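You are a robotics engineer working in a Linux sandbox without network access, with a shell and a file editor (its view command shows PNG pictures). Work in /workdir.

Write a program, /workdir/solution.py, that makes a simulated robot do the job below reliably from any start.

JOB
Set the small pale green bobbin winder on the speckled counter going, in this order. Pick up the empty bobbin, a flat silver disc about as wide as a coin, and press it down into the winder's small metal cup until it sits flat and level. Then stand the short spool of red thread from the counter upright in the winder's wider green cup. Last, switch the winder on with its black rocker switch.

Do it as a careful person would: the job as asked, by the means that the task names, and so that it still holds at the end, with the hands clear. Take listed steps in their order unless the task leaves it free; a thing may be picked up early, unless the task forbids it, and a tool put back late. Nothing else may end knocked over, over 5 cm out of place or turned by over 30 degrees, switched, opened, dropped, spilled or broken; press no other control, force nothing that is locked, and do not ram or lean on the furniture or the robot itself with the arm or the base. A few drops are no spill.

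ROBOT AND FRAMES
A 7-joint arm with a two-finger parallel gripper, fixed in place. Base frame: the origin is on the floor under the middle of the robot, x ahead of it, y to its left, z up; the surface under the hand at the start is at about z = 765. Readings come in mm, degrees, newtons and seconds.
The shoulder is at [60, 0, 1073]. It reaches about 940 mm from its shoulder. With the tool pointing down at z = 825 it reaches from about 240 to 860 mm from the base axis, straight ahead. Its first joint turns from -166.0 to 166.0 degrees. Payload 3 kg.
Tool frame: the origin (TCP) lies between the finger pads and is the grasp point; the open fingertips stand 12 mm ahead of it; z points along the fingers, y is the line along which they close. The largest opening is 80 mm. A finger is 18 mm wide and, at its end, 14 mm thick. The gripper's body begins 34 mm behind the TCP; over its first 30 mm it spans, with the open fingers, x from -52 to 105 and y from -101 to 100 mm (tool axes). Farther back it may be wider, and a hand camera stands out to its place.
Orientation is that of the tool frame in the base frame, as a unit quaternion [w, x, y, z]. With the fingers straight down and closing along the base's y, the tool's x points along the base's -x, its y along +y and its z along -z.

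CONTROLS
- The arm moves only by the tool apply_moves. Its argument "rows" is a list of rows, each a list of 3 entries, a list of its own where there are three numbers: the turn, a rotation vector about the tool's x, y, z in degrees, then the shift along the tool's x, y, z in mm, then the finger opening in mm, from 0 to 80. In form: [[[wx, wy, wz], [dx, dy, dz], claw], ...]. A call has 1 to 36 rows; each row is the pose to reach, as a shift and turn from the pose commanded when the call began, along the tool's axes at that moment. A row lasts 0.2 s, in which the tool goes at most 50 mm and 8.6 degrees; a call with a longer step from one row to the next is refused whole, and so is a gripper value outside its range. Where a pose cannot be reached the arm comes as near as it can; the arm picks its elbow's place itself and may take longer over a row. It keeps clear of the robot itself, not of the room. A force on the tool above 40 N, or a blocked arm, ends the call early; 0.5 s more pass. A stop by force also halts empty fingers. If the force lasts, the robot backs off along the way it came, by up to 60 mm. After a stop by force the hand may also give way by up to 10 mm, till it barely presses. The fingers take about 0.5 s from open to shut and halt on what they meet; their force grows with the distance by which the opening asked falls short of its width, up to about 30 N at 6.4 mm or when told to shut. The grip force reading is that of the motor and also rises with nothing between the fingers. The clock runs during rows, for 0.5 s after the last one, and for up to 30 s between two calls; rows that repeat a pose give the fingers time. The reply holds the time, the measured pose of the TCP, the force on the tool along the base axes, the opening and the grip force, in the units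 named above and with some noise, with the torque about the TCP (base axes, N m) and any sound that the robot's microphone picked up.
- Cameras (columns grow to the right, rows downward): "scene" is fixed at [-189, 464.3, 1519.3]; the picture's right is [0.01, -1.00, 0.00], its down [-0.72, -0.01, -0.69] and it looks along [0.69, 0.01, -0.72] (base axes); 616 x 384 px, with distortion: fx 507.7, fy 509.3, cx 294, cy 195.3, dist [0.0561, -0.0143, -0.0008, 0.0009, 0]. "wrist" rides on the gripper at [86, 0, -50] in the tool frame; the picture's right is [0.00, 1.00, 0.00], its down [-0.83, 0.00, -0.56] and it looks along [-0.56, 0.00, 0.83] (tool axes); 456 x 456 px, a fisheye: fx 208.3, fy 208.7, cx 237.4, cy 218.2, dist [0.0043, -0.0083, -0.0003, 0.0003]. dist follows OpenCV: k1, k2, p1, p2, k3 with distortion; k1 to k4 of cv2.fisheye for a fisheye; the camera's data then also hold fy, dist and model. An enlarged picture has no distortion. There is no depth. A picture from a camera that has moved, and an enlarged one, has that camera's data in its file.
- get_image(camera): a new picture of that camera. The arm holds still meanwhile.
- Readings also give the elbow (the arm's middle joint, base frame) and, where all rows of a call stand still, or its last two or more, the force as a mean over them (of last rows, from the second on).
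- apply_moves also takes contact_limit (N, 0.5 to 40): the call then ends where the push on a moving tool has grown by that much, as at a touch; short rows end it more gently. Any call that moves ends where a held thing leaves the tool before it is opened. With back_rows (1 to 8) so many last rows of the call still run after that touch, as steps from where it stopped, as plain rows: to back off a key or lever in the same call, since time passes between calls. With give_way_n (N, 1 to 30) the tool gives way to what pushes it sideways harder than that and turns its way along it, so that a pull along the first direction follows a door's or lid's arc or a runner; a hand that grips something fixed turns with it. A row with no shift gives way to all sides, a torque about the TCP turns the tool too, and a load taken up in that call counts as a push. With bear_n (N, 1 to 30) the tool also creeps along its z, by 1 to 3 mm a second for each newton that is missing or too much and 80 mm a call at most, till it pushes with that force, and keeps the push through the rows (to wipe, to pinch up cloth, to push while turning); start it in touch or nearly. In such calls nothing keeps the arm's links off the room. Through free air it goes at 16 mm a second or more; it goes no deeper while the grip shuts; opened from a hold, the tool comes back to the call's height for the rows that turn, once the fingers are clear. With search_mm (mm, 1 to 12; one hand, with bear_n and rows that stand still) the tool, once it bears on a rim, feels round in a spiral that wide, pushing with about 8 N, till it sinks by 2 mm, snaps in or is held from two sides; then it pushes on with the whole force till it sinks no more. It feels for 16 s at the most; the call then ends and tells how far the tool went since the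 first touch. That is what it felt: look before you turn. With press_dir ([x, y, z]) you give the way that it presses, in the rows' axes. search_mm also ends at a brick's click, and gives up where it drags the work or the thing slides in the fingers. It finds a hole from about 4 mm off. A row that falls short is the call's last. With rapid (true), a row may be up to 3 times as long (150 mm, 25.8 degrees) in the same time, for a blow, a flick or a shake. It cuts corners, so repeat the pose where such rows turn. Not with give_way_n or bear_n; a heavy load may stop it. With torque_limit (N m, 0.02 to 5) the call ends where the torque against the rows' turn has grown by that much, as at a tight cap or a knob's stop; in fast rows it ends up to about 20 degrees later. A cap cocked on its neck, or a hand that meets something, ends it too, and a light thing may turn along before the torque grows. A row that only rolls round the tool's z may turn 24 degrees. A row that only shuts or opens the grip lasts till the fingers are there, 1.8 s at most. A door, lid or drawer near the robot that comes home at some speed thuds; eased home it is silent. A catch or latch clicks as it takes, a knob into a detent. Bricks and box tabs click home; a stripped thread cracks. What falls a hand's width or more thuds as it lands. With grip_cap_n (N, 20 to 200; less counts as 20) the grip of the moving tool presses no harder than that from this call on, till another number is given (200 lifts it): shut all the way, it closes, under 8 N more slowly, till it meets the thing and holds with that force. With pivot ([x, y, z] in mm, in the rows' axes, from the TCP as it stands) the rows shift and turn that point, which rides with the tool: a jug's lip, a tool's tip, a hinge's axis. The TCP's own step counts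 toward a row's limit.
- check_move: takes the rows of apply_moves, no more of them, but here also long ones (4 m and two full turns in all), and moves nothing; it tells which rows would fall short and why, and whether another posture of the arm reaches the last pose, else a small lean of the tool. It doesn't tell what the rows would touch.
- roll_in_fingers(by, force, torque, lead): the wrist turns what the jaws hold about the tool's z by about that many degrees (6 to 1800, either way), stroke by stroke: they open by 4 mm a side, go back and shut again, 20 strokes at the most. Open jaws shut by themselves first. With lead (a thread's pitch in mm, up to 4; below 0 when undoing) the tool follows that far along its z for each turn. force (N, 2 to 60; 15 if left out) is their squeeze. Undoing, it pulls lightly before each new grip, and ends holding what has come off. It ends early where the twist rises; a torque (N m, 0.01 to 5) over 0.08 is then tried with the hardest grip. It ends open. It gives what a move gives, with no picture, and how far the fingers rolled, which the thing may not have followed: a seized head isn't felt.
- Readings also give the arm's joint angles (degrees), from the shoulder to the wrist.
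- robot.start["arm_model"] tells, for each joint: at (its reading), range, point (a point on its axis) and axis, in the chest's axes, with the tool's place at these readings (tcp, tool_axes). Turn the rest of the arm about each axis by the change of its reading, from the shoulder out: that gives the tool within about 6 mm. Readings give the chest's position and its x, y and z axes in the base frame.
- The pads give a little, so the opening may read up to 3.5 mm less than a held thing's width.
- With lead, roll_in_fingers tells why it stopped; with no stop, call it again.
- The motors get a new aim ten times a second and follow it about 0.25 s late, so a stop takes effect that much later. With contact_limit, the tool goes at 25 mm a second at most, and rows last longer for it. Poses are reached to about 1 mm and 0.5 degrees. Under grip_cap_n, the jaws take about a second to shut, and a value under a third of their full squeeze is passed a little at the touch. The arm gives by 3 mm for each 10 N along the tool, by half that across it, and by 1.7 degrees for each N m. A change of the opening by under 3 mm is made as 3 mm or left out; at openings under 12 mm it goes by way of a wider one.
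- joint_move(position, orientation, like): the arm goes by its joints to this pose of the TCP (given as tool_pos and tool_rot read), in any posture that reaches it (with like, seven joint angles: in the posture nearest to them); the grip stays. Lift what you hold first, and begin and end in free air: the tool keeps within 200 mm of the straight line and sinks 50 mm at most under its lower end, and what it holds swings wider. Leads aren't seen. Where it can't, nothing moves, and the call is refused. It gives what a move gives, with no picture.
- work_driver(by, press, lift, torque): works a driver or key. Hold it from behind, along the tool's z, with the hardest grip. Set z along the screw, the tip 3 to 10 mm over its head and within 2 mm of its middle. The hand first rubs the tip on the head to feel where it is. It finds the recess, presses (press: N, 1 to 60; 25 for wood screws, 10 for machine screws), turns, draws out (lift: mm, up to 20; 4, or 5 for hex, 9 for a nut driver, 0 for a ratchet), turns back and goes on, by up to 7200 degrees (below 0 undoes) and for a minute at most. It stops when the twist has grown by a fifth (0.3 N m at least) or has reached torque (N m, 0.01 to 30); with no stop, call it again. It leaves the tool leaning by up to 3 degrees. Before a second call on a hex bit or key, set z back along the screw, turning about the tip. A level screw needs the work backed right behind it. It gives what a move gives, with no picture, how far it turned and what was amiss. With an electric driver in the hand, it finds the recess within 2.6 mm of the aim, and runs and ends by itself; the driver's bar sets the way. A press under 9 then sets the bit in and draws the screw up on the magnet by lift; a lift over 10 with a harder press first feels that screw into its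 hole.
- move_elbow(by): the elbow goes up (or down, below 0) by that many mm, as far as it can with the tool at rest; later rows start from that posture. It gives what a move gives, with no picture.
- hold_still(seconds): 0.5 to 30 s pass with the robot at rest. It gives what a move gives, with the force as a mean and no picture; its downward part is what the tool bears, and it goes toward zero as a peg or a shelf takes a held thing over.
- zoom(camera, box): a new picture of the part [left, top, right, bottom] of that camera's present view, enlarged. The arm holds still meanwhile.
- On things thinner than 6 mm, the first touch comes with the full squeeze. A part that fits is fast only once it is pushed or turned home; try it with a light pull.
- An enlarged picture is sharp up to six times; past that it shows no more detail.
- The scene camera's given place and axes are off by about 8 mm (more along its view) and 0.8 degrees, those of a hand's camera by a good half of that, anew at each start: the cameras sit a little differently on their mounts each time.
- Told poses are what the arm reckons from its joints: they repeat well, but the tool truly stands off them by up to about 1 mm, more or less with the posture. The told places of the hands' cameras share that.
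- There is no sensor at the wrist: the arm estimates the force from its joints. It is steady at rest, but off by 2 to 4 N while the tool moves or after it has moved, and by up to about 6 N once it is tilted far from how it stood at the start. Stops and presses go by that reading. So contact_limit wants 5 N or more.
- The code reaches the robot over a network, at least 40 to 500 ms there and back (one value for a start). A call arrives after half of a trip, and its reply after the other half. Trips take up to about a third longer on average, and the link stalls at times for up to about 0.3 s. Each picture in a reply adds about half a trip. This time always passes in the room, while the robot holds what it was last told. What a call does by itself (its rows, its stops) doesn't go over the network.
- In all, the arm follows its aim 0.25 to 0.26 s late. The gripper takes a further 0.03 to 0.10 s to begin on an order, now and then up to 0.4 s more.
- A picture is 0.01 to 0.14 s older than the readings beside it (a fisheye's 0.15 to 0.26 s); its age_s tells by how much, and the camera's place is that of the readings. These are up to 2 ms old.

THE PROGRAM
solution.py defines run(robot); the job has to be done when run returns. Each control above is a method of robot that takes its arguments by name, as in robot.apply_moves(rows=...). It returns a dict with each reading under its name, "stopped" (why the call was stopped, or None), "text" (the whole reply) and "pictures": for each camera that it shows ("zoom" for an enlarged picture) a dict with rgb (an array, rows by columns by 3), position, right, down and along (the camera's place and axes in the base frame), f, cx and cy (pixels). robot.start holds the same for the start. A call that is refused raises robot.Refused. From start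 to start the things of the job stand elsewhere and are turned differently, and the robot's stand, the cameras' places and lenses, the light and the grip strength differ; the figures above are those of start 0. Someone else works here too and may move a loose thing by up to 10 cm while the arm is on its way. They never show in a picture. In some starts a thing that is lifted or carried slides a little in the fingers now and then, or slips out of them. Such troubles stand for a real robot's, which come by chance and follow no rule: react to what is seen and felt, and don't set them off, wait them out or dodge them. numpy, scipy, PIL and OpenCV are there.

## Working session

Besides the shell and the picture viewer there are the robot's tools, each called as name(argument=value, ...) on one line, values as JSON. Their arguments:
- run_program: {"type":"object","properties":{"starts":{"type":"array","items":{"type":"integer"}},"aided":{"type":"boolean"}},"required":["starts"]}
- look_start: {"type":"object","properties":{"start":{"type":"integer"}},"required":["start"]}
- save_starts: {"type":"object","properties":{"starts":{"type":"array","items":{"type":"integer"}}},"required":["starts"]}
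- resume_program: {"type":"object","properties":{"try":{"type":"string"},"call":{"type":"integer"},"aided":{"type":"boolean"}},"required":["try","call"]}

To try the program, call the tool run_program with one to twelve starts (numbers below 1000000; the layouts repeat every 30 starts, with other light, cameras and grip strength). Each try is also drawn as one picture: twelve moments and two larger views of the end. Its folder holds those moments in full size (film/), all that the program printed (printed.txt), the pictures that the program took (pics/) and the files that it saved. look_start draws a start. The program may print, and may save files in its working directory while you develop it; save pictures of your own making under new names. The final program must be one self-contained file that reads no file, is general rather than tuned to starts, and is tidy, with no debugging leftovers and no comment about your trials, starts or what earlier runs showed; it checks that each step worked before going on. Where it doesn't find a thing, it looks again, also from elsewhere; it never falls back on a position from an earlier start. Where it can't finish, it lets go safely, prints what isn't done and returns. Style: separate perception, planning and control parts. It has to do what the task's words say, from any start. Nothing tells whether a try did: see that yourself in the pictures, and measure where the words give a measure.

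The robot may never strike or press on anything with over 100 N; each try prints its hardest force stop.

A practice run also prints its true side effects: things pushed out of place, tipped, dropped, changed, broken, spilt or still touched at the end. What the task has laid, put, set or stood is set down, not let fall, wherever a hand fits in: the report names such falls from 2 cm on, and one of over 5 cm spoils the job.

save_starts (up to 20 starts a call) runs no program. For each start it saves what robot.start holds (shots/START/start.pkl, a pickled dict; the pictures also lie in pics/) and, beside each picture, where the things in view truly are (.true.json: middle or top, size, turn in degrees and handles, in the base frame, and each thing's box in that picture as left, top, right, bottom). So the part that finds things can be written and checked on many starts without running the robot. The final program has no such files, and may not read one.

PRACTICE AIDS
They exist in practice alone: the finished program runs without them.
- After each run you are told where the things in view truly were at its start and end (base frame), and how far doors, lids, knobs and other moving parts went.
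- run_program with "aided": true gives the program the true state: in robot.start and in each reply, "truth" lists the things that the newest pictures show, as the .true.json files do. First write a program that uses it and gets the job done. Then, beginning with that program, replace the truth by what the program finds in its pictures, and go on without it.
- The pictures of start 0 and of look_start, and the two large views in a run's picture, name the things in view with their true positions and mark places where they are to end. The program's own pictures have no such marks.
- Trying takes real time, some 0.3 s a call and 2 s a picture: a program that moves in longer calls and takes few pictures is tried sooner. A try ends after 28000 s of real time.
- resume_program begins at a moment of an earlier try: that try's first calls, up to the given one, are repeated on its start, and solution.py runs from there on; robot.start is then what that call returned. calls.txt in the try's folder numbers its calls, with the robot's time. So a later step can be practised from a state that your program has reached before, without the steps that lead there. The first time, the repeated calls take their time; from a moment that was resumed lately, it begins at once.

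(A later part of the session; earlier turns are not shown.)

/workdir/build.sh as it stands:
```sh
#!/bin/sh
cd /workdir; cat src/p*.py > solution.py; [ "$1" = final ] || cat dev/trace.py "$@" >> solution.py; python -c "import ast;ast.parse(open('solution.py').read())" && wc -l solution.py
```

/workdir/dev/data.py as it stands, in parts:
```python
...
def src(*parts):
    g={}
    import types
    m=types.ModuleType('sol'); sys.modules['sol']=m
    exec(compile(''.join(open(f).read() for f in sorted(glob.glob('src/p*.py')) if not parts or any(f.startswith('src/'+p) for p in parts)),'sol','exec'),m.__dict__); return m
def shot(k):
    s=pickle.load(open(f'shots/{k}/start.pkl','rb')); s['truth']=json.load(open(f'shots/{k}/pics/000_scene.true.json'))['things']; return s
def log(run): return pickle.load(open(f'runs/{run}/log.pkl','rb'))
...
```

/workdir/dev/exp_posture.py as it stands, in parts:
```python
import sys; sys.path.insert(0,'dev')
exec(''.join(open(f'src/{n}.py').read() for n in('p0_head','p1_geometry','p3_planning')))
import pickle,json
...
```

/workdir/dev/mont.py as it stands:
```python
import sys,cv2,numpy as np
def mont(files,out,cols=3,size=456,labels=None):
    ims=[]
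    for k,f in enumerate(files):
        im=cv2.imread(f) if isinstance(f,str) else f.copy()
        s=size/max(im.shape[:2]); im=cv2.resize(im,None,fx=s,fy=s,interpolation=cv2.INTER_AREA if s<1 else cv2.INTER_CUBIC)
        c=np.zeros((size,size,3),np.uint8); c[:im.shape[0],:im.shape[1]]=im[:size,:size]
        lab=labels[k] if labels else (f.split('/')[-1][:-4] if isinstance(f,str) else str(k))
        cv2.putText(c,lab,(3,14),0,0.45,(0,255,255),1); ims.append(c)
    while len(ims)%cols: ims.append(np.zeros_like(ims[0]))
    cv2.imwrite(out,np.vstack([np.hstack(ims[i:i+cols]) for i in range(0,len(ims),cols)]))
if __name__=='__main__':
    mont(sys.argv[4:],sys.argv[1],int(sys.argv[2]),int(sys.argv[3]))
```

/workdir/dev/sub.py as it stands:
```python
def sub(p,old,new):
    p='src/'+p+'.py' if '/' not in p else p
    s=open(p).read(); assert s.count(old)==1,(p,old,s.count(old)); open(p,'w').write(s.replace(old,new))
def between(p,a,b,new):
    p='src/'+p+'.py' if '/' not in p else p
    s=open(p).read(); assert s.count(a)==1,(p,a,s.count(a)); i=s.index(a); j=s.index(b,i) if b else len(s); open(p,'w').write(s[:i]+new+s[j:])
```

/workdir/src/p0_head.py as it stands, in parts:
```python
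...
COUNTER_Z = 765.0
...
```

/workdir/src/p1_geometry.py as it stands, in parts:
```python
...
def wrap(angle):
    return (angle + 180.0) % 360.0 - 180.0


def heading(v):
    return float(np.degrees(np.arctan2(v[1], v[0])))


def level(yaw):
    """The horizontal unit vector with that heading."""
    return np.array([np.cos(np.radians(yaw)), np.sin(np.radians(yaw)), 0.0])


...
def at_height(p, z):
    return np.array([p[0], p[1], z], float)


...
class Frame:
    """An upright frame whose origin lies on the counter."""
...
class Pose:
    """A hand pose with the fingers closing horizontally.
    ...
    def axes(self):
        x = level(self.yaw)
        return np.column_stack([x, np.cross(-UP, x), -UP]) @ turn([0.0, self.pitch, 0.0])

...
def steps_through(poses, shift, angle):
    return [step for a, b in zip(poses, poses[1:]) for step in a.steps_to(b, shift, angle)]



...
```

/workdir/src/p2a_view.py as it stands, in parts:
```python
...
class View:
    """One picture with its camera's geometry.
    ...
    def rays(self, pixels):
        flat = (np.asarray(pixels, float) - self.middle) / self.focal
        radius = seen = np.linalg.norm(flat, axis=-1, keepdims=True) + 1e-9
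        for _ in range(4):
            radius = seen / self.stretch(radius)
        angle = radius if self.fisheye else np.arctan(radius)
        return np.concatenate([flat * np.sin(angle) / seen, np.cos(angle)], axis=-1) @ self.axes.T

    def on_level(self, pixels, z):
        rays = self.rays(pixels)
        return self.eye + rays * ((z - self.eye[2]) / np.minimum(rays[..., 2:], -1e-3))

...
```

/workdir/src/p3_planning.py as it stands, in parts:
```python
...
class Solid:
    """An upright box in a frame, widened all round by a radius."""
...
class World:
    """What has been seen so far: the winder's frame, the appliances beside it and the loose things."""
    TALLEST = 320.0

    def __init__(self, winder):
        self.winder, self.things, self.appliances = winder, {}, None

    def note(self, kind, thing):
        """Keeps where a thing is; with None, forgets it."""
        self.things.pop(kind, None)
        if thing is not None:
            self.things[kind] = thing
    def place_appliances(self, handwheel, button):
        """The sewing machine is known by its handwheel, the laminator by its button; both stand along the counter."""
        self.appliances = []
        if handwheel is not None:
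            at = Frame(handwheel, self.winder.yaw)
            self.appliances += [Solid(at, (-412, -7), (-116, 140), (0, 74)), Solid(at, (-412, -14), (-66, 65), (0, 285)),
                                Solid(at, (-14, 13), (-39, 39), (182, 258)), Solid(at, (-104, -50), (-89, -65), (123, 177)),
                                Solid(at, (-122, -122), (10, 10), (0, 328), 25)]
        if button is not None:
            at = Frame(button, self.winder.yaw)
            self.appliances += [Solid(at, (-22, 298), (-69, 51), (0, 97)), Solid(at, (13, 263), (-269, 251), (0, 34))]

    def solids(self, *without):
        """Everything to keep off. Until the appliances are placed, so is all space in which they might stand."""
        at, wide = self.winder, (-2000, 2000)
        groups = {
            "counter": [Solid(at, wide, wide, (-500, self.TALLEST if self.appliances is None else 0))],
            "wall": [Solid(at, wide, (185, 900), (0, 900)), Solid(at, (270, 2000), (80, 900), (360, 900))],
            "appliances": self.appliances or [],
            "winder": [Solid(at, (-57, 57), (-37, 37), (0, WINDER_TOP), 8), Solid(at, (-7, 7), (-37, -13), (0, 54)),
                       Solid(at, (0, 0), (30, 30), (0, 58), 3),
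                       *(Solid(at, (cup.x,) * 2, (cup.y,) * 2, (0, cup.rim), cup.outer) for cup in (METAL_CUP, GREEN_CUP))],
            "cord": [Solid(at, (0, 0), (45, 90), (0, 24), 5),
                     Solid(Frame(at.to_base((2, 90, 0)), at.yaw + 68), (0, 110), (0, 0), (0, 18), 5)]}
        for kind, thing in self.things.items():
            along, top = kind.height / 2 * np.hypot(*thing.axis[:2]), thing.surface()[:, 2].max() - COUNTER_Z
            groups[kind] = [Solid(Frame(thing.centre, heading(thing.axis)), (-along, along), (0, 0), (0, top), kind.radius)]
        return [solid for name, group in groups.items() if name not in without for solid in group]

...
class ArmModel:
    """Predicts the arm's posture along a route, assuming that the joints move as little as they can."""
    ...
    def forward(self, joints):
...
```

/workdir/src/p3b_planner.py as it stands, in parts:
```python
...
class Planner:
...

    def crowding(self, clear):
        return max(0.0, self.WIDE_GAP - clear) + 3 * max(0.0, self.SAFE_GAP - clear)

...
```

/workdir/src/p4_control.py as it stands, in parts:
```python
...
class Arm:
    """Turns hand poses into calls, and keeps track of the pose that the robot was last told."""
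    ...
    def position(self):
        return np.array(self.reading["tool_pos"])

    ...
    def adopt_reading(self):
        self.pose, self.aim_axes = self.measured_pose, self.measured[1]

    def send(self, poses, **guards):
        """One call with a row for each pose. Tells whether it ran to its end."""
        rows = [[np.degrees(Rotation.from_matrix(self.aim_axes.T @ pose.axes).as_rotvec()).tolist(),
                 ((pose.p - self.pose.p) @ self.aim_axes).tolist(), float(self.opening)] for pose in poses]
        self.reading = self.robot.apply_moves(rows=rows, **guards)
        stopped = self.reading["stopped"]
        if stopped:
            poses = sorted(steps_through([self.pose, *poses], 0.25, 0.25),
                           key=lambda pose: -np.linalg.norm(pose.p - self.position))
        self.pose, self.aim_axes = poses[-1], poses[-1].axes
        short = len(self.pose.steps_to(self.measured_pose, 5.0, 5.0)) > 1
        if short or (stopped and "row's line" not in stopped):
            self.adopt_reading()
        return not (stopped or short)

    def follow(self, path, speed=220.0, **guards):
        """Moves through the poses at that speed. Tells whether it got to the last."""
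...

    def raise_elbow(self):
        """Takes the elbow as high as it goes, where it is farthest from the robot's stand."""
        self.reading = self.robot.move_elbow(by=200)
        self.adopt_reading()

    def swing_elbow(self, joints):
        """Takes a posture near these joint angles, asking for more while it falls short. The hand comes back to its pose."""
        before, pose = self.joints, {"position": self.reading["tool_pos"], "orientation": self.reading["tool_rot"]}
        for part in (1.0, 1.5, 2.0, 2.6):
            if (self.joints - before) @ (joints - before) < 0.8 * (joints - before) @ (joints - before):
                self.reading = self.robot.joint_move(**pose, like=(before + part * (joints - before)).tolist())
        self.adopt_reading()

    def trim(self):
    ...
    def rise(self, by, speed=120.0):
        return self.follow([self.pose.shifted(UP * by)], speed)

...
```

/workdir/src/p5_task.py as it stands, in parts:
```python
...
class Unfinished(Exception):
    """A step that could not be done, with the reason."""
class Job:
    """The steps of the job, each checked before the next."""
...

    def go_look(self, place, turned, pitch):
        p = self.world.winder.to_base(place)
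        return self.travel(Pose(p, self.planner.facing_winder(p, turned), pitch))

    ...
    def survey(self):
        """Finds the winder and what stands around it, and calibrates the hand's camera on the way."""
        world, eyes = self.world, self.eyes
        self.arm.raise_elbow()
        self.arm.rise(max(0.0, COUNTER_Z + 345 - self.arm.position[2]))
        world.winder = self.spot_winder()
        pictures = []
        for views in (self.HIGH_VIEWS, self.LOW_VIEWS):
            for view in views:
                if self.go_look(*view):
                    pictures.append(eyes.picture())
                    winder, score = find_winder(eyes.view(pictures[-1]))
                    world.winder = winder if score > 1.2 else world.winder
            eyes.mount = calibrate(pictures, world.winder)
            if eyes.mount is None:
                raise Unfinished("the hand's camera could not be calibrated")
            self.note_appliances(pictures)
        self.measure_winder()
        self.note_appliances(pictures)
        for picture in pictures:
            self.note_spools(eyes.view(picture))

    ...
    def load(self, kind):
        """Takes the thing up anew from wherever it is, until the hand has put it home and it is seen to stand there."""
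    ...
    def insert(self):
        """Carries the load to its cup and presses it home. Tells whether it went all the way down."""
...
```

View /workdir/m0.png

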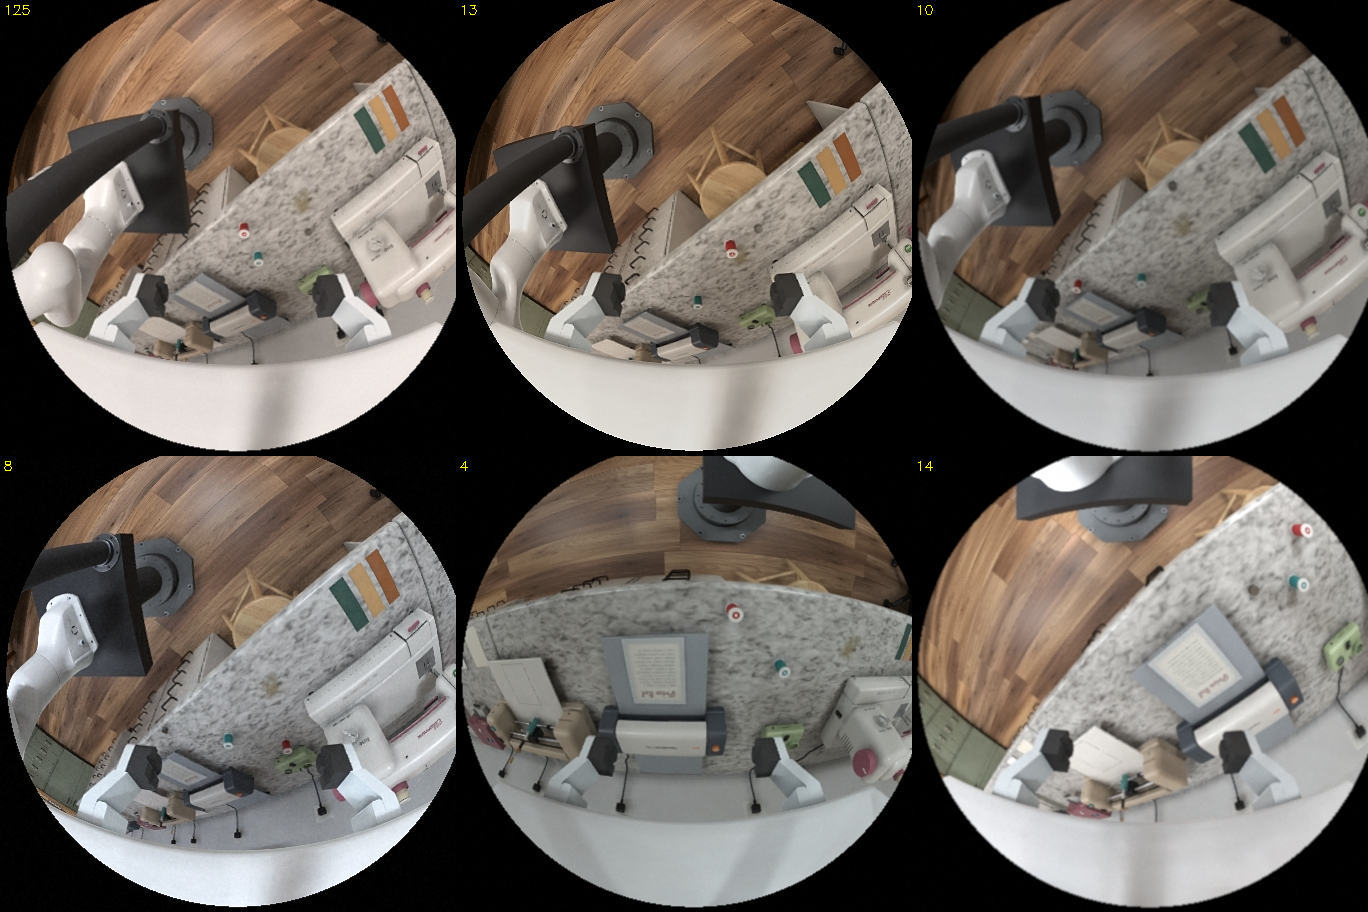

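```bash
cd /workdir && python - <<'E'
import sys; sys.path.insert(0,'dev')
from data import *
S=src('p0','p1','p2a')
L=log('026_start125')
for name,p,px,top in (('125',L[0][2]['pictures']['wrist'],(158,125),(20,205)),('13',shot(13)['pictures']['wrist'],(571-456,146),(475-456,200)),('10',shot(10)['pictures']['wrist'],(1022-912,110),(940-912,125)),('8',shot(8)['pictures']['wrist'],(110,552-456),(35,572-456))):
    v=S.View(p); f=v.on_level(px,745); r=v.rays(top)
    # height at which the ray passes the vertical through f
    t=((f-v.eye)[:2]@r[:2])/(r[:2]@r[:2]); print(name,f.round(),(v.eye+t*r).round())
E
```

```text
125 [-166.  184.  745.] [-177.  181. 1131.]
13 [-162.  188.  745.] [-179.  184. 1012.]
10 [-167.  187.  745.] [-187.  188.  987.]
8 [-163.  183.  745.] [-159.  183.  962.]
```

```bash
cd /workdir && cat > solution.py <<'E'
import numpy as np
def run(robot):
    print(robot.start['joint angles'])
    for name,row in (('+x',[[0,0,0],[-200,0,0],80]),('+y',[[0,0,0],[0,100,0],80]),('up',[[0,0,0],[0,0,-50],80]),('down',[[0,0,0],[0,0,40],80]),('roll',[[0,0,-40],[0,0,0],80]),('diag',[[0,0,-40],[-300,70,60],80])):
        print(name,robot.check_move(rows=[row])['text'][:500])
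    try:
        r=robot.joint_move(position=[180,480,1170],orientation=[0,0,1,0],like=[75,-15,0,120,0,75,75])
        print(r['text'])
    except robot.Refused as e: print('refused',e)
E
```

```text
(no output)
```

run_program(starts=[125], aided=true)

```text
start 125: the program ran to its end; ended at 1 s after 7 calls; force stops 0; side effects: none; picture: runs/027_start125/film.png
truly, at the start (base frame, mm): empty bobbin middle [132.0, 574.0, 771.0], turned 61.0 degrees; bobbin winder bobbin seat top [377.0, 634.0, 811.0], turned -45.0 degrees; thread spool middle [110.0, 386.0, 786.0], turned 120.0 degrees; bobbin winder spool holder top [329.0, 689.0, 808.0], turned -45.0 degrees; bobbin winder power switch middle [329.0, 640.0, 813.0], turned to -7.0 degrees (shut -7.0, open 7.0)
truly, at the end (base frame, mm): empty bobbin middle [132.0, 574.0, 771.0], turned 61.0 degrees; bobbin winder bobbin seat top [377.0, 634.0, 811.0], turned -45.0 degrees; thread spool middle [110.0, 386.0, 786.0], turned 120.0 degrees; bobbin winder spool holder top [329.0, 689.0, 808.0], turned -45.0 degrees; bobbin winder power switch middle [329.0, 640.0, 813.0], turned to -7.0 degrees (shut -7.0, open 7.0)
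truly, parts that move: bobbin winder power switch turns from -7 (shut) to 7 (open) degrees: -7 at the start, -7 to -7 on the way, -7 at the end
[56.0, -41.5, 47.2, 126.9, 29.3, 84.8, 92.1]
+x would fall short: row 1 (row 1: the arm would meet the robot's body; short by 130.0 mm and 0.0 degrees; another posture of the arm reaches the last pose)
+y every row is in reach
up every row is in reach
down every row is in reach
roll every row is in reach
diag would fall short: row 1 (row 1: the arm would meet the robot's body; short by 234.0 mm and 30.0 degrees; another posture of the arm reaches the last pose)
refused it found no way there; nothing moved
```

```bash
cd /workdir && cat src/p0* src/p1_* src/p4* > solution.py && cat >> solution.py <<'E'
def run(robot):
    arm=Arm(robot)
    print(arm.pose)
    for pose in (Pose(np.array([-142,480,1190.]),180,0),Pose(np.array([-142,480,1190.]),180,-50),Pose(np.array([-142,480,1190.]),130,-50),Pose(np.array([-142,480,1190.]),160,-75)):
        print(arm.follow([pose]),arm.position,arm.joints,arm.reading['elbow'])
        robot.get_image(camera='wrist')
E
```

```text
(no output)
```

run_program(starts=[125], aided=true)

```text
start 125: the program ran to its end; ended at 7 s after 8 calls; force stops 0; side effects: none; picture: runs/028_start125/film.png
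truly, at the start (base frame, mm): empty bobbin middle [132.0, 574.0, 771.0], turned 61.0 degrees; bobbin winder bobbin seat top [377.0, 634.0, 811.0], turned -45.0 degrees; thread spool middle [110.0, 386.0, 786.0], turned 120.0 degrees; bobbin winder spool holder top [329.0, 689.0, 808.0], turned -45.0 degrees; bobbin winder power switch middle [329.0, 640.0, 813.0], turned to -7.0 degrees (shut -7.0, open 7.0)
truly, at the end (base frame, mm): empty bobbin middle [132.0, 574.0, 771.0], turned 61.0 degrees; bobbin winder bobbin seat top [377.0, 634.0, 811.0], turned -45.0 degrees; thread spool middle [110.0, 386.0, 786.0], turned 120.0 degrees; bobbin winder spool holder top [329.0, 689.0, 808.0], turned -45.0 degrees; bobbin winder power switch middle [329.0, 640.0, 813.0], turned to -7.0 degrees (shut -7.0, open 7.0); thread spool middle [85.0, 792.0, 1071.0], turned 45.0 degrees; sewing machine stitch dial middle [60.0, 704.0, 915.0], turned to 0.0 degrees (shut 0.0, open 70.0); sewing machine handwheel middle [165.0, 698.0, 985.0], turned to 0.0 degrees (shut 0.0, open 360.0)
truly, parts that move: bobbin winder power switch turns from -7 (shut) to 7 (open) degrees: -7 at the start, -7 to -7 on the way, -7 at the end; sewing machine stitch dial turns from 0 (shut) to 70 (open) degrees: 0 at the start, 0 to 0 on the way, 0 at the end; sewing machine handwheel turns from 0 (shut) to 360 (open) degrees: 0 at the start, 0 to 0 on the way, 0 at the end
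Pose(p=array([-142. ,  370.3, 1177.4]), yaw=np.float64(180.0), pitch=1.4033432630502383e-17)
True [-141.9  480.6 1190.4] [  5.8 -66.9  61.8 104.2  59.1 108.9  70.5] [-221.1, 44.0, 1233.2]
True [-142.1  480.3 1190.5] [  5.8 -83.4  66.6  95.5  29.  102.1  70.7] [-255.8, 44.0, 1142.1]
False [-141.3  479.6 1190.7] [ -6.9 -79.7  68.3  78.3  27.5 122.4  85.8] [-234.0, 112.9, 1160.0]
False [-142.5  480.  1190.2] [ -7.4 -80.3  68.7  77.2  25.8 122.9  85.1] [-233.9, 116.1, 1156.1]
```

```bash
cd /workdir && python - <<'E'
import sys; sys.path.insert(0,'dev')
from data import *
fs=sorted(glob.glob('runs/028_start125/pics/*wrist.png'))[1:]
mont([cv2.imread(f) for f in fs],'m0.png',3,456,[f[-14:] for f in fs])
E
```

```text
(no output)
```

View /workdir/m0.png

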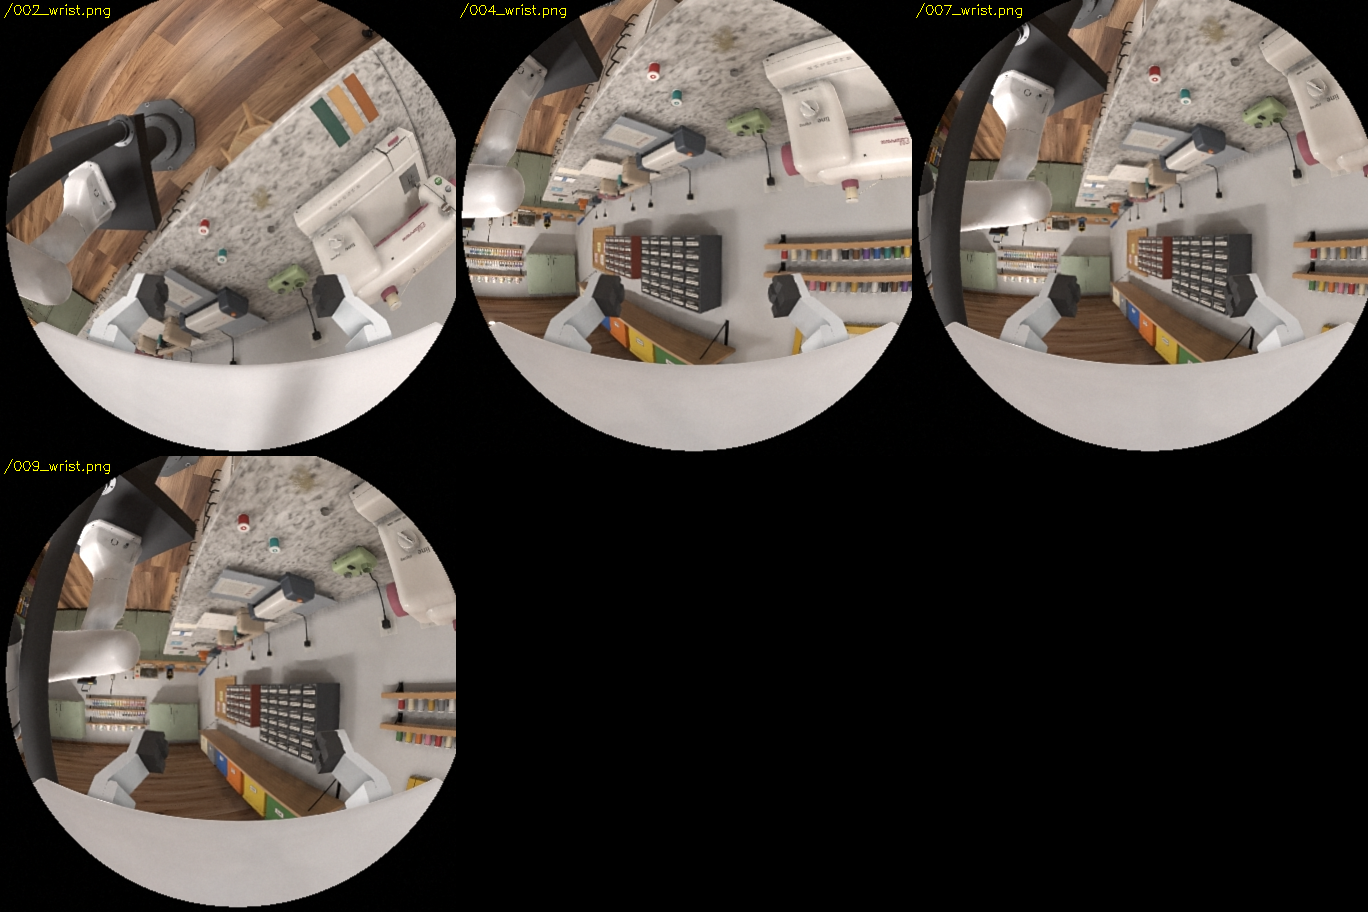

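```bash
cd /workdir && cat src/p0* src/p1_* src/p4* > solution.py && cat >> solution.py <<'E'
def run(robot):
    arm=Arm(robot)
    def check(name,poses):
        fine=steps_through([arm.pose,*poses],400,90)
        rows=[[np.degrees(Rotation.from_matrix(arm.aim_axes.T@p.axes).as_rotvec()).tolist(),((p.p-arm.pose.p)@arm.aim_axes).tolist(),80.] for p in fine]
        try: print(name,len(rows),robot.check_move(rows=rows)['text'][:170].replace('would fall short: ','').replace('another posture of the arm reaches the last pose','AP'))
        except robot.Refused as e: print(name,'refused',e)
    P=lambda x,y,z,yaw=180,pitch=0: Pose(np.array([x,y,z],float),yaw,pitch)
    for z in (1300,1400,1500):
        check('over %d'%z,[P(-142,370,z),P(200,370,z),P(280,480,1150)])
    for z,pitch in ((1600,60),(1700,90),(1800,120),(1900,140)):
        check('tilt %d'%z,[P(-142,400,1350,120,30),P(-142,400,z,120,pitch),P(200,400,z,90,pitch)])
        check('tiltn %d'%z,[P(-142,400,1350,270,-30),P(-142,400,z,290,-pitch),P(200,400,z,250,-pitch)])
    for z in (1200,1350):
        check('back %d'%z,[P(-330,350,z,200),P(-380,150,z,230),P(-380,-100,z,260),P(-100,-380,z,260),P(300,-300,z,200)])
        check('inside %d'%z,[P(-330,350,z,200),P(-330,100,z,230),P(-200,0,z+50,240),P(-60,120,z+50,200),P(100,330,z,180)])
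E
```

```text
(no output)
```

run_program(starts=[125], aided=true)

```text
start 125: the program ran to its end; ended at 1 s after 15 calls; force stops 0; side effects: none; picture: runs/029_start125/film.png
truly, at the start (base frame, mm): empty bobbin middle [132.0, 574.0, 771.0], turned 61.0 degrees; bobbin winder bobbin seat top [377.0, 634.0, 811.0], turned -45.0 degrees; thread spool middle [110.0, 386.0, 786.0], turned 120.0 degrees; bobbin winder spool holder top [329.0, 689.0, 808.0], turned -45.0 degrees; bobbin winder power switch middle [329.0, 640.0, 813.0], turned to -7.0 degrees (shut -7.0, open 7.0)
truly, at the end (base frame, mm): empty bobbin middle [132.0, 574.0, 771.0], turned 61.0 degrees; bobbin winder bobbin seat top [377.0, 634.0, 811.0], turned -45.0 degrees; thread spool middle [110.0, 386.0, 786.0], turned 120.0 degrees; bobbin winder spool holder top [329.0, 689.0, 808.0], turned -45.0 degrees; bobbin winder power switch middle [329.0, 640.0, 813.0], turned to -7.0 degrees (shut -7.0, open 7.0)
truly, parts that move: bobbin winder power switch turns from -7 (shut) to 7 (open) degrees: -7 at the start, -7 to -7 on the way, -7 at the end
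over 1300 3 row 1, 2, 3 (row 1: the arm would meet the robot's body; short by 50.0 mm and 0.0 degrees; AP)
over 1400 3 row 1, 2, 3 (row 1: the arm would meet the robot's body; short by 145.0 mm and 0.0 degrees; AP)
over 1500 3 row 1, 2, 3 (row 1: the arm would meet the robot's body; short by 264.0 mm and 0.0 degrees; AP)
tilt 1600 3 row 1, 2, 3 (row 1: the arm would meet the robot's body; short by 102.0 mm and 39.0 degrees; AP)
tiltn 1600 4 row 2, 3, 4 (row 2: the arm would meet the robot's body; short by 89.0 mm and 48.0 degrees; AP)
tilt 1700 3 row 1, 2, 3 (row 1: the arm would meet the robot's body; short by 102.0 mm and 39.0 degrees; AP)
tiltn 1700 4 row 2, 3, 4 (row 2: the arm would meet the robot's body; short by 89.0 mm and 48.0 degrees; AP)
tilt 1800 4 row 1, 2, 3, 4 (row 1: the arm would meet the robot's body; short by 102.0 mm and 39.0 degrees; AP)
tiltn 1800 5 row 2, 3, 4, 5 (row 2: the arm would meet the robot's body; short by 89.0 mm and 48.0 degrees; AP)
tilt 1900 4 row 1, 2, 3, 4 (row 1: the arm would meet the robot's body; short by 102.0 mm and 39.0 degrees; AP)
tiltn 1900 5 row 2, 3, 4, 5 (row 2: the arm would meet the robot's body; short by 89.0 mm and 48.0 degrees; AP)
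back 1200 6 row 5, 6 (row 5: joint 2, 7 at its end (1 is at the shoulder); short by 129.0 mm and 19.0 degrees; AP)
inside 1200 5 row 4, 5 (row 4: the arm would meet the robot's body; short by 94.0 mm and 20.0 degrees; AP)
back 1350 6 row 1, 2, 3, 4, 5, 6 (row 1: the arm would meet the robot's body; short by 165.0 mm and 13.0 degrees; AP)
inside 1350 5 row 1, 2, 3, 4, 5 (row 1: the arm would meet the robot's body; short by 165.0 mm and 13.0 degrees; AP)
```

```bash
cd /workdir && cat src/p0* src/p1_* src/p4* > solution.py && cat >> solution.py <<'E'
def run(robot):
    arm=Arm(robot)
    P=lambda b,z=1200: Pose(at_height(np.array([60,0,0])+level(b)*450,z),180+b-60,0)
    for b in range(130,431,20):
        pose=P(b); ok=True
        if b<=190: ok=arm.follow([pose]); print(b,'rows',ok,arm.position,arm.joints,arm.reading['elbow'])
        else:
            q=np.roll(Rotation.from_matrix(pose.axes).as_quat(),1)
            try:
                arm.reading=robot.joint_move(position=pose.p.tolist(),orientation=q.tolist(),like=[wrap(b),-20,0,130,0,70,60]); arm.adopt_reading()
                print(b,'joint',arm.position,arm.joints,arm.reading['elbow'],arm.reading['time_s'])
            except robot.Refused as e: print(b,'refused',e)
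E
```

```text
(no output)
```

run_program(starts=[125], aided=true)

```text
start 125: the program ran to its end; ended at 25 s after 16 calls; force stops 0; side effects: none; picture: runs/030_start125/film.png
truly, at the start (base frame, mm): empty bobbin middle [132.0, 574.0, 771.0], turned 61.0 degrees; bobbin winder bobbin seat top [377.0, 634.0, 811.0], turned -45.0 degrees; thread spool middle [110.0, 386.0, 786.0], turned 120.0 degrees; bobbin winder spool holder top [329.0, 689.0, 808.0], turned -45.0 degrees; bobbin winder power switch middle [329.0, 640.0, 813.0], turned to -7.0 degrees (shut -7.0, open 7.0)
truly, at the end (base frame, mm): empty bobbin middle [132.0, 574.0, 771.0], turned 61.0 degrees; bobbin winder bobbin seat top [377.0, 634.0, 811.0], turned -45.0 degrees; thread spool middle [110.0, 386.0, 786.0], turned 120.0 degrees; bobbin winder spool holder top [329.0, 689.0, 808.0], turned -45.0 degrees; bobbin winder power switch middle [329.0, 640.0, 813.0], turned to -7.0 degrees (shut -7.0, open 7.0); sewing machine handwheel middle [165.0, 698.0, 985.0], turned to 0.0 degrees (shut 0.0, open 360.0); thread spool middle [219.0, 431.0, 786.0], turned 45.0 degrees; laminator reverse button middle [456.0, 463.0, 858.0], slid to -0.0 (shut 0.0, open 3.0); sewing machine stitch dial middle [60.0, 704.0, 915.0], turned to 0.0 degrees (shut 0.0, open 70.0)
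truly, parts that move: bobbin winder power switch turns from -7 (shut) to 7 (open) degrees: -7 at the start, -7 to -7 on the way, -7 at the end; laminator reverse button slides from 0 (shut) to 3 (open) mm: -0 at the start, -0 to -0 on the way, -0 at the end; sewing machine handwheel turns from 0 (shut) to 360 (open) degrees: 0 at the start, 0 to 0 on the way, 0 at the end; sewing machine stitch dial turns from 0 (shut) to 70 (open) degrees: 0 at the start, 0 to 0 on the way, 0 at the end
130 rows True [-229.3  344.7 1200.1] [ 72.5 -31.2  45.3 119.9  22.   83.6  40.8] [-29.9, -91.1, 1373.0]
150 rows True [-329.7  224.9 1200.1] [ 78.9 -40.   52.6 118.9  30.8  88.5  32.8] [-35.8, -149.0, 1347.1]
170 rows True [-383.3   77.9 1200.1] [ 92.8 -45.3  54.8 118.2  35.6  91.8  28.9] [2.1, -194.0, 1329.3]
190 rows True [-383.7  -78.4 1200.1] [107.7 -50.5  55.9 117.5  39.9  95.3  25.2] [60.2, -225.0, 1310.0]
210 refused it found no way there; nothing moved
230 refused it found no way there; nothing moved
250 refused it found no way there; nothing moved
270 refused it found no way there; nothing moved
290 refused it found no way there; nothing moved
310 joint [ 349.4 -344.5 1200. ] [-48.2 -20.   -1.5 120.8  -0.6  79.3  60.5] [38.0, 20.9, 1398.0] 15.7
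330 joint [ 450.  -224.9 1199.6] [-34.1 -20.1   3.5 121.    1.3  79.   58.7] [37.0, 22.1, 1398.1] 17.1
350 joint [ 503.   -77.7 1200.3] [-1.050e+01 -1.990e+01  5.000e-01  1.207e+02  1.000e-01  7.940e+01
  6.000e+01] [31.0, 6.0, 1397.9] 18.7
370 joint [ 502.6   78.4 1200. ] [  8.2 -20.1   1.5 121.    0.5  79.1  59.4] [28.9, -2.0, 1398.2] 20.0
390 joint [ 448.8  226.3 1200.4] [ 27.  -20.1   2.8 120.9   0.7  79.2  59.6] [30.0, -11.0, 1398.0] 21.3
410 joint [ 348.4  344.6 1200.2] [ 48.1 -20.3   1.7 121.1   0.5  79.   59.2] [37.1, -22.1, 1398.1] 22.7
430 joint [ 214.8  422.9 1199.6] [ 67.  -20.    2.5 120.9   0.8  79.   59.2] [44.9, -26.9, 1397.9] 24.8
```

```bash
cd /workdir && python - <<'E'
import sys; sys.path.insert(0,'dev')
from sub import *
sub('p4_control','''
    def raise_elbow(self):
        """Takes the elbow as high as it goes, where it is farthest from the robot's stand."""
        self.reading = self.robot.move_elbow(by=200)
        self.adopt_reading()
''','''
    def go_by_joints(self, pose, like):
        """Takes the pose in a posture like these joint angles. Tells whether the robot found a way."""
        orientation = np.roll(Rotation.from_matrix(pose.axes).as_quat(), 1)
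        try:
            self.reading = self.robot.joint_move(position=pose.p.tolist(), orientation=orientation.tolist(), like=list(like))
        except self.robot.Refused:
            return False
        self.pose = pose
        self.adopt_reading()
        return True
''')
between('p4_control','''    def send(self''','''        stopped = self.reading''','''    def rows(self, poses):
        return [[np.degrees(Rotation.from_matrix(self.aim_axes.T @ pose.axes).as_rotvec()).tolist(),
                 ((pose.p - self.pose.p) @ self.aim_axes).tolist(), float(self.opening)] for pose in poses]

    def can_follow(self, poses):
        return "short" not in self.robot.check_move(rows=self.rows(poses))["text"]

    def send(self, poses, **guards):
        """One call with a row for each pose. Tells whether it ran to its end."""
        self.reading = self.robot.apply_moves(rows=self.rows(poses), **guards)
''')
sub('p4_control','''        before, pose = self.joints, {"position": self.reading["tool_pos"], "orientation": self.reading["tool_rot"]}
        for part in (1.0, 1.5, 2.0, 2.6):
            if (self.joints - before) @ (joints - before) < 0.8 * (joints - before) @ (joints - before):
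                self.reading = self.robot.joint_move(**pose, like=(before + part * (joints - before)).tolist())
        self.adopt_reading()
''','''        before, pose = self.joints, self.measured_pose
        for part in (1.0, 1.5, 2.0, 2.6):
            if (self.joints - before) @ (joints - before) < 0.8 * (joints - before) @ (joints - before):
                self.go_by_joints(pose, before + part * (joints - before))
''')
sub('p5_task','''        self.arm.raise_elbow()
        self.arm.rise(max(0.0, COUNTER_Z + 345 - self.arm.position[2]))
''','''        self.arm.rise(max(0.0, COUNTER_Z + 345 - self.arm.position[2]))
        self.get_round_mast()
''')
sub('p5_task','''    def go_look(self''','''    def get_round_mast(self):
        """Where the mast of the robot's stand bars the arm's way to the front, takes it there the other way round."""
        arm, high_at = self.arm, self.planner.high_at
        bearing = heading(arm.position - self.planner.model.shoulder)
        side = np.sign(bearing)
        if abs(bearing) < 90 or arm.can_follow([replace(arm.pose, p=at_height(high_at(side * 60).p, arm.position[2]))]):
            return
        for back in np.arange(abs(bearing) + 10, 225, 20):
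            arm.follow([high_at(side * back)])
            for front in -side * np.arange(0, 80, 15):
                if back > 165 and arm.go_by_joints(high_at(front), (front, -20, 0, 125, 0, 75, 60)):
                    arm.follow([high_at(0)])
                    return
        raise Unfinished("the arm cannot get past the mast of its stand")

    def go_look(self''')
sub('p3b_planner','''    def crowding(self''','''    def high_at(self, bearing):
        """A pose at that bearing from the shoulder, well over all that stands on the counter."""
        return Pose(at_height(self.model.shoulder + level(bearing) * 450, COUNTER_Z + 435), 120.0 + bearing)

    def crowding(self''')
E
cat dev/sub.py; cat src/p4_control.py | sed -n 40,110p
```

```text
def sub(p,old,new):
    p='src/'+p+'.py' if '/' not in p else p
    s=open(p).read(); assert s.count(old)==1,(p,old,s.count(old)); open(p,'w').write(s.replace(old,new))
def between(p,a,b,new):
    p='src/'+p+'.py' if '/' not in p else p
    s=open(p).read(); assert s.count(a)==1,(p,a,s.count(a)); i=s.index(a); j=s.index(b,i) if b else len(s); open(p,'w').write(s[:i]+new+s[j:])
        return -4.0 < self.width - 2 * kind.radius < 2.5

    def adopt_reading(self):
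        self.pose, self.aim_axes = self.measured_pose, self.measured[1]

    def rows(self, poses):
        return [[np.degrees(Rotation.from_matrix(self.aim_axes.T @ pose.axes).as_rotvec()).tolist(),
                 ((pose.p - self.pose.p) @ self.aim_axes).tolist(), float(self.opening)] for pose in poses]

    def can_follow(self, poses):
        return "short" not in self.robot.check_move(rows=self.rows(poses))["text"]

    def send(self, poses, **guards):
        """One call with a row for each pose. Tells whether it ran to its end."""
        self.reading = self.robot.apply_moves(rows=self.rows(poses), **guards)
        stopped = self.reading["stopped"]
        if stopped:
            poses = sorted(steps_through([self.pose, *poses], 0.25, 0.25),
                           key=lambda pose: -np.linalg.norm(pose.p - self.position))
        self.pose, self.aim_axes = poses[-1], poses[-1].axes
        short = len(self.pose.steps_to(self.measured_pose, 5.0, 5.0)) > 1
        if short or (stopped and "row's line" not in stopped):
            self.adopt_reading()
        return not (stopped or short)

    def follow(self, path, speed=220.0, **guards):
        """Moves through the poses at that speed. Tells whether it got to the last."""
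        fine = steps_through([self.pose, *path], 1.0, 0.4)
        rows, last = [], self.pose
        for pose, after in zip(fine, fine[1:]):
            if (np.linalg.norm(after.p - last.p) > speed * self.ROW_TIME
                    or np.hypot(after.yaw - last.yaw, after.pitch - last.pitch) > self.ROW_TURN):
                rows.append(pose)
                last = pose
        rows.append(fine[-1])
        while rows:
            count = next((k for k, pose in enumerate(rows) if k >= self.MOST_ROWS or abs(pose.yaw - self.pose.yaw) > 150),
                         len(rows))
            chunk, rows = rows[:count], rows[count:]
            if not self.send(chunk if rows else chunk + chunk[-1:], **guards):
                return False
        return True

    def go_by_joints(self, pose, like):
        """Takes the pose in a posture like these joint angles. Tells whether the robot found a way."""
        orientation = np.roll(Rotation.from_matrix(pose.axes).as_quat(), 1)
        try:
            self.reading = self.robot.joint_move(position=pose.p.tolist(), orientation=orientation.tolist(), like=list(like))
        except self.robot.Refused:
            return False
        self.pose = pose
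        self.adopt_reading()
        return True

    def swing_elbow(self, joints):
        """Takes a posture near these joint angles, asking for more while it falls short. The hand comes back to its pose."""
        before, pose = self.joints, self.measured_pose
        for part in (1.0, 1.5, 2.0, 2.6):
            if (self.joints - before) @ (joints - before) < 0.8 * (joints - before) @ (joints - before):
                self.go_by_joints(pose, before + part * (joints - before))

    def trim(self):
        """Makes up for what the hand stands beside its aim."""
        aim = self.pose.p
        for _ in range(2):
            if apart(aim, self.position) > 0.5:
                self.send([self.pose.shifted(at_height(aim - self.position, 0.0))] * 2)

    def rise(self, by, speed=120.0):
        return self.follow([self.pose.shifted(UP * by)], speed)
```

```bash
cd /workdir && grep -l "robot's body" runs/*/trace.txt; grep -h "short" runs/0[12]*/trace.txt | grep -v "robot's body" | cut -c1-220 | head; python - <<'E'
import sys; sys.path.insert(0,'dev')
from data import *
S=src()
import os
res=[]
for f in sorted(glob.glob('runs/02[1-6]*/log.pkl')):
    L=pickle.load(open(f,'rb')); M=S.ArmModel(L[0][2]); best=(1e9,)
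    for i,(n,k,r,t) in enumerate(L):
        if n=='apply_moves' or n=='start':
            j=np.array(r['joint angles']); tcp,tool,points,axes=M.forward(j)
            c=points[5]+M.FOREARM[:,:2]@axes[[5,4]]
            d=(np.hypot(c[:,0]+165,c[:,1]-185)-M.FOREARM[:,2]-20).min()
            if i>8: best=min(best,(round(d),i))
            if i==0: d0=round(d)
    print(f.split('/')[1],d0,best)
E
```

```text
runs/025_start125/trace.txt
runs/026_start125/trace.txt
021_start13 -10 (193, 19)
021_start17 153 (160, 29)
021_start7 240 (267, 18)
021_start9 50 (116, 52)
022_start19 23 (158, 19)
022_start22 316 (135, 19)
022_start7 240 (267, 19)
022_start9 50 (73, 144)
023_start23 258 (172, 18)
023_start24 329 (220, 18)
023_start25 233 (145, 18)
023_start9 50 (114, 44)
024_start26 225 (81, 159)
024_start27 219 (273, 18)
024_start28 210 (81, 124)
024_start29 299 (91, 51)
025_start120 -7 (151, 19)
025_start121 201 (173, 19)
025_start122 254 (177, 19)
025_start123 205 (247, 18)
025_start124 308 (231, 19)
025_start125 -7 (1000000000.0,)
026_start125 -7 (1000000000.0,)
026_start73 213 (191, 21)
```

```bash
cd /workdir && python - <<'E'
import sys; sys.path.insert(0,'dev')
from sub import *
sub('p3_planning','''        self.appliances = []
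        if handwheel''','''        self.appliances = [Solid(Frame(self.MAST), (0, 0), (0, 0), (0, 900), 25)]
        if handwheel''')
sub('p3_planning','''    TALLEST = 320.0
''','''    TALLEST, MAST = 320.0, (-165.0, 185.0)
''')
E
cat src/p*.py > solution.py; cat >> solution.py <<'E'
def run(robot):
    job=Job(robot); arm=job.arm
    arm.rise(max(0.0, COUNTER_Z + 345 - arm.position[2]))
    b=heading(arm.position-job.planner.model.shoulder)
    print('bearing',round(b),'can',arm.can_follow([replace(arm.pose, p=at_height(job.planner.high_at(60).p, arm.position[2]))]))
    arm.can_follow=lambda p: False
    job.get_round_mast()
    print(arm.position,arm.joints,arm.pose.yaw,arm.reading['time_s'])
E
```

```text
(no output)
```

run_program(starts=[125,13,10], aided=true)

```text
start 125: the program ran to its end; ended at 13 s after 7 calls; force stops 0; side effects: none; picture: runs/031_start125/film.png
truly, at the start (base frame, mm): empty bobbin middle [132.0, 574.0, 771.0], turned 61.0 degrees; bobbin winder bobbin seat top [377.0, 634.0, 811.0], turned -45.0 degrees; thread spool middle [110.0, 386.0, 786.0], turned 120.0 degrees; bobbin winder spool holder top [329.0, 689.0, 808.0], turned -45.0 degrees; bobbin winder power switch middle [329.0, 640.0, 813.0], turned to -7.0 degrees (shut -7.0, open 7.0)
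truly, at the end (base frame, mm): empty bobbin middle [132.0, 574.0, 771.0], turned 61.0 degrees; thread spool middle [110.0, 386.0, 786.0], turned 120.0 degrees
truly, parts that move: bobbin winder power switch turns from -7 (shut) to 7 (open) degrees: -7 at the start, -7 to -7 on the way, -7 at the end
bearing 119 can False
[ 5.0980e+02 -2.0000e-01  1.2001e+03] [-1.00e-01 -2.01e+01  1.00e-01  1.21e+02 -1.00e-01  7.90e+01  6.01e+01] 120.0 13.3

start 13: the program ran to its end; ended at 11 s after 7 calls; force stops 0; side effects: none; picture: runs/031_start13/film.png
truly, at the start (base frame, mm): empty bobbin middle [45.0, 608.0, 771.0], turned 79.0 degrees; bobbin winder bobbin seat top [483.0, 670.0, 811.0], turned -45.0 degrees; thread spool middle [93.0, 544.0, 786.0], turned -37.0 degrees; bobbin winder spool holder top [435.0, 725.0, 808.0], turned -45.0 degrees; bobbin winder power switch middle [435.0, 675.0, 813.0], turned to -7.0 degrees (shut -7.0, open 7.0); leather bookmark middle [-71.0, 735.0, 766.0], turned -45.0 degrees
truly, at the end (base frame, mm): 
truly, parts that move: bobbin winder power switch turns from -7 (shut) to 7 (open) degrees: -7 at the start, -7 to -7 on the way, -7 at the end
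bearing 116 can True
[ 510.1   -0.  1200.2] [ -0.3 -20.    0.3 120.8   0.   79.2  60. ] 120.0 11.4

start 10: the program ran to its end; ended at 15 s after 8 calls; force stops 0; side effects: none; picture: runs/031_start10/film.png
truly, at the start (base frame, mm): empty bobbin middle [28.0, 541.0, 771.0], turned 87.0 degrees; bobbin winder bobbin seat top [483.0, 670.0, 811.0], turned -45.0 degrees; thread spool middle [370.0, 254.0, 786.0], turned -105.0 degrees; bobbin winder spool holder top [435.0, 725.0, 808.0], turned -45.0 degrees; bobbin winder power switch middle [435.0, 675.0, 813.0], turned to -7.0 degrees (shut -7.0, open 7.0); sewing machine stitch dial middle [167.0, 739.0, 915.0], turned to 0.0 degrees (shut 0.0, open 70.0); thread spool middle [191.0, 827.0, 1071.0], turned 45.0 degrees
truly, at the end (base frame, mm): empty bobbin middle [28.0, 541.0, 771.0], turned 87.0 degrees; thread spool middle [370.0, 254.0, 786.0], turned -105.0 degrees
truly, parts that move: bobbin winder power switch turns from -7 (shut) to 7 (open) degrees: -7 at the start, -7 to -7 on the way, -7 at the end; sewing machine stitch dial turns from 0 (shut) to 70 (open) degrees: 0 at the start, 0 to 0 on the way, 0 at the end
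bearing 107 can True
[ 5.1100e+02 -5.0000e-01  1.1999e+03] [ 3.000e-01 -1.970e+01 -2.000e-01  1.205e+02 -1.000e-01  7.950e+01
  6.030e+01] 120.0 14.8
```

```bash
cd /workdir && python - <<'E'
import sys; sys.path.insert(0,'dev')
from sub import *
sub('p3_planning','''        self.appliances = [Solid(Frame(self.MAST), (0, 0), (0, 0), (0, 900), 25)]
''','''        self.appliances = []
''')
sub('p3_planning','''    TALLEST, MAST = 320.0, (-165.0, 185.0)
''','''    TALLEST = 320.0
    MAST = Solid(Frame((-165.0, 185.0)), (0, 0), (0, 0), (0, 900), 25)
''')
sub('p3_planning','''        """Everything to keep off. Until the appliances are placed, so is all space in which they might stand."""
''','''        """Everything to keep off. Until the appliances are placed, so is all space in which they might stand.

        The mast of the robot's stand counts only from then on, since the arm may begin right beside it.
        """
''')
sub('p3_planning','''            "appliances": self.appliances or [],
''','''            "appliances": [] if self.appliances is None else [*self.appliances, self.MAST],
''')
E
./build.sh; cat dev/tr.sh
```

```text
1709 solution.py
#!/bin/sh
# compact trace
for r in "$@"; do echo "== $r"; grep -v 'find_landmark\|calibrate\|scan:.*inspect -> None' /workdir/runs/$r/trace.txt | sed 's/stopped in //; s/ tilt 0 hd [-0-9]*//; s/ tilt 0 *$//; s/the force on the tool //; s/\.0,/,/g; s/\.0\]/]/g; s/ \+/ /g' | cut -c1-170; done
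```

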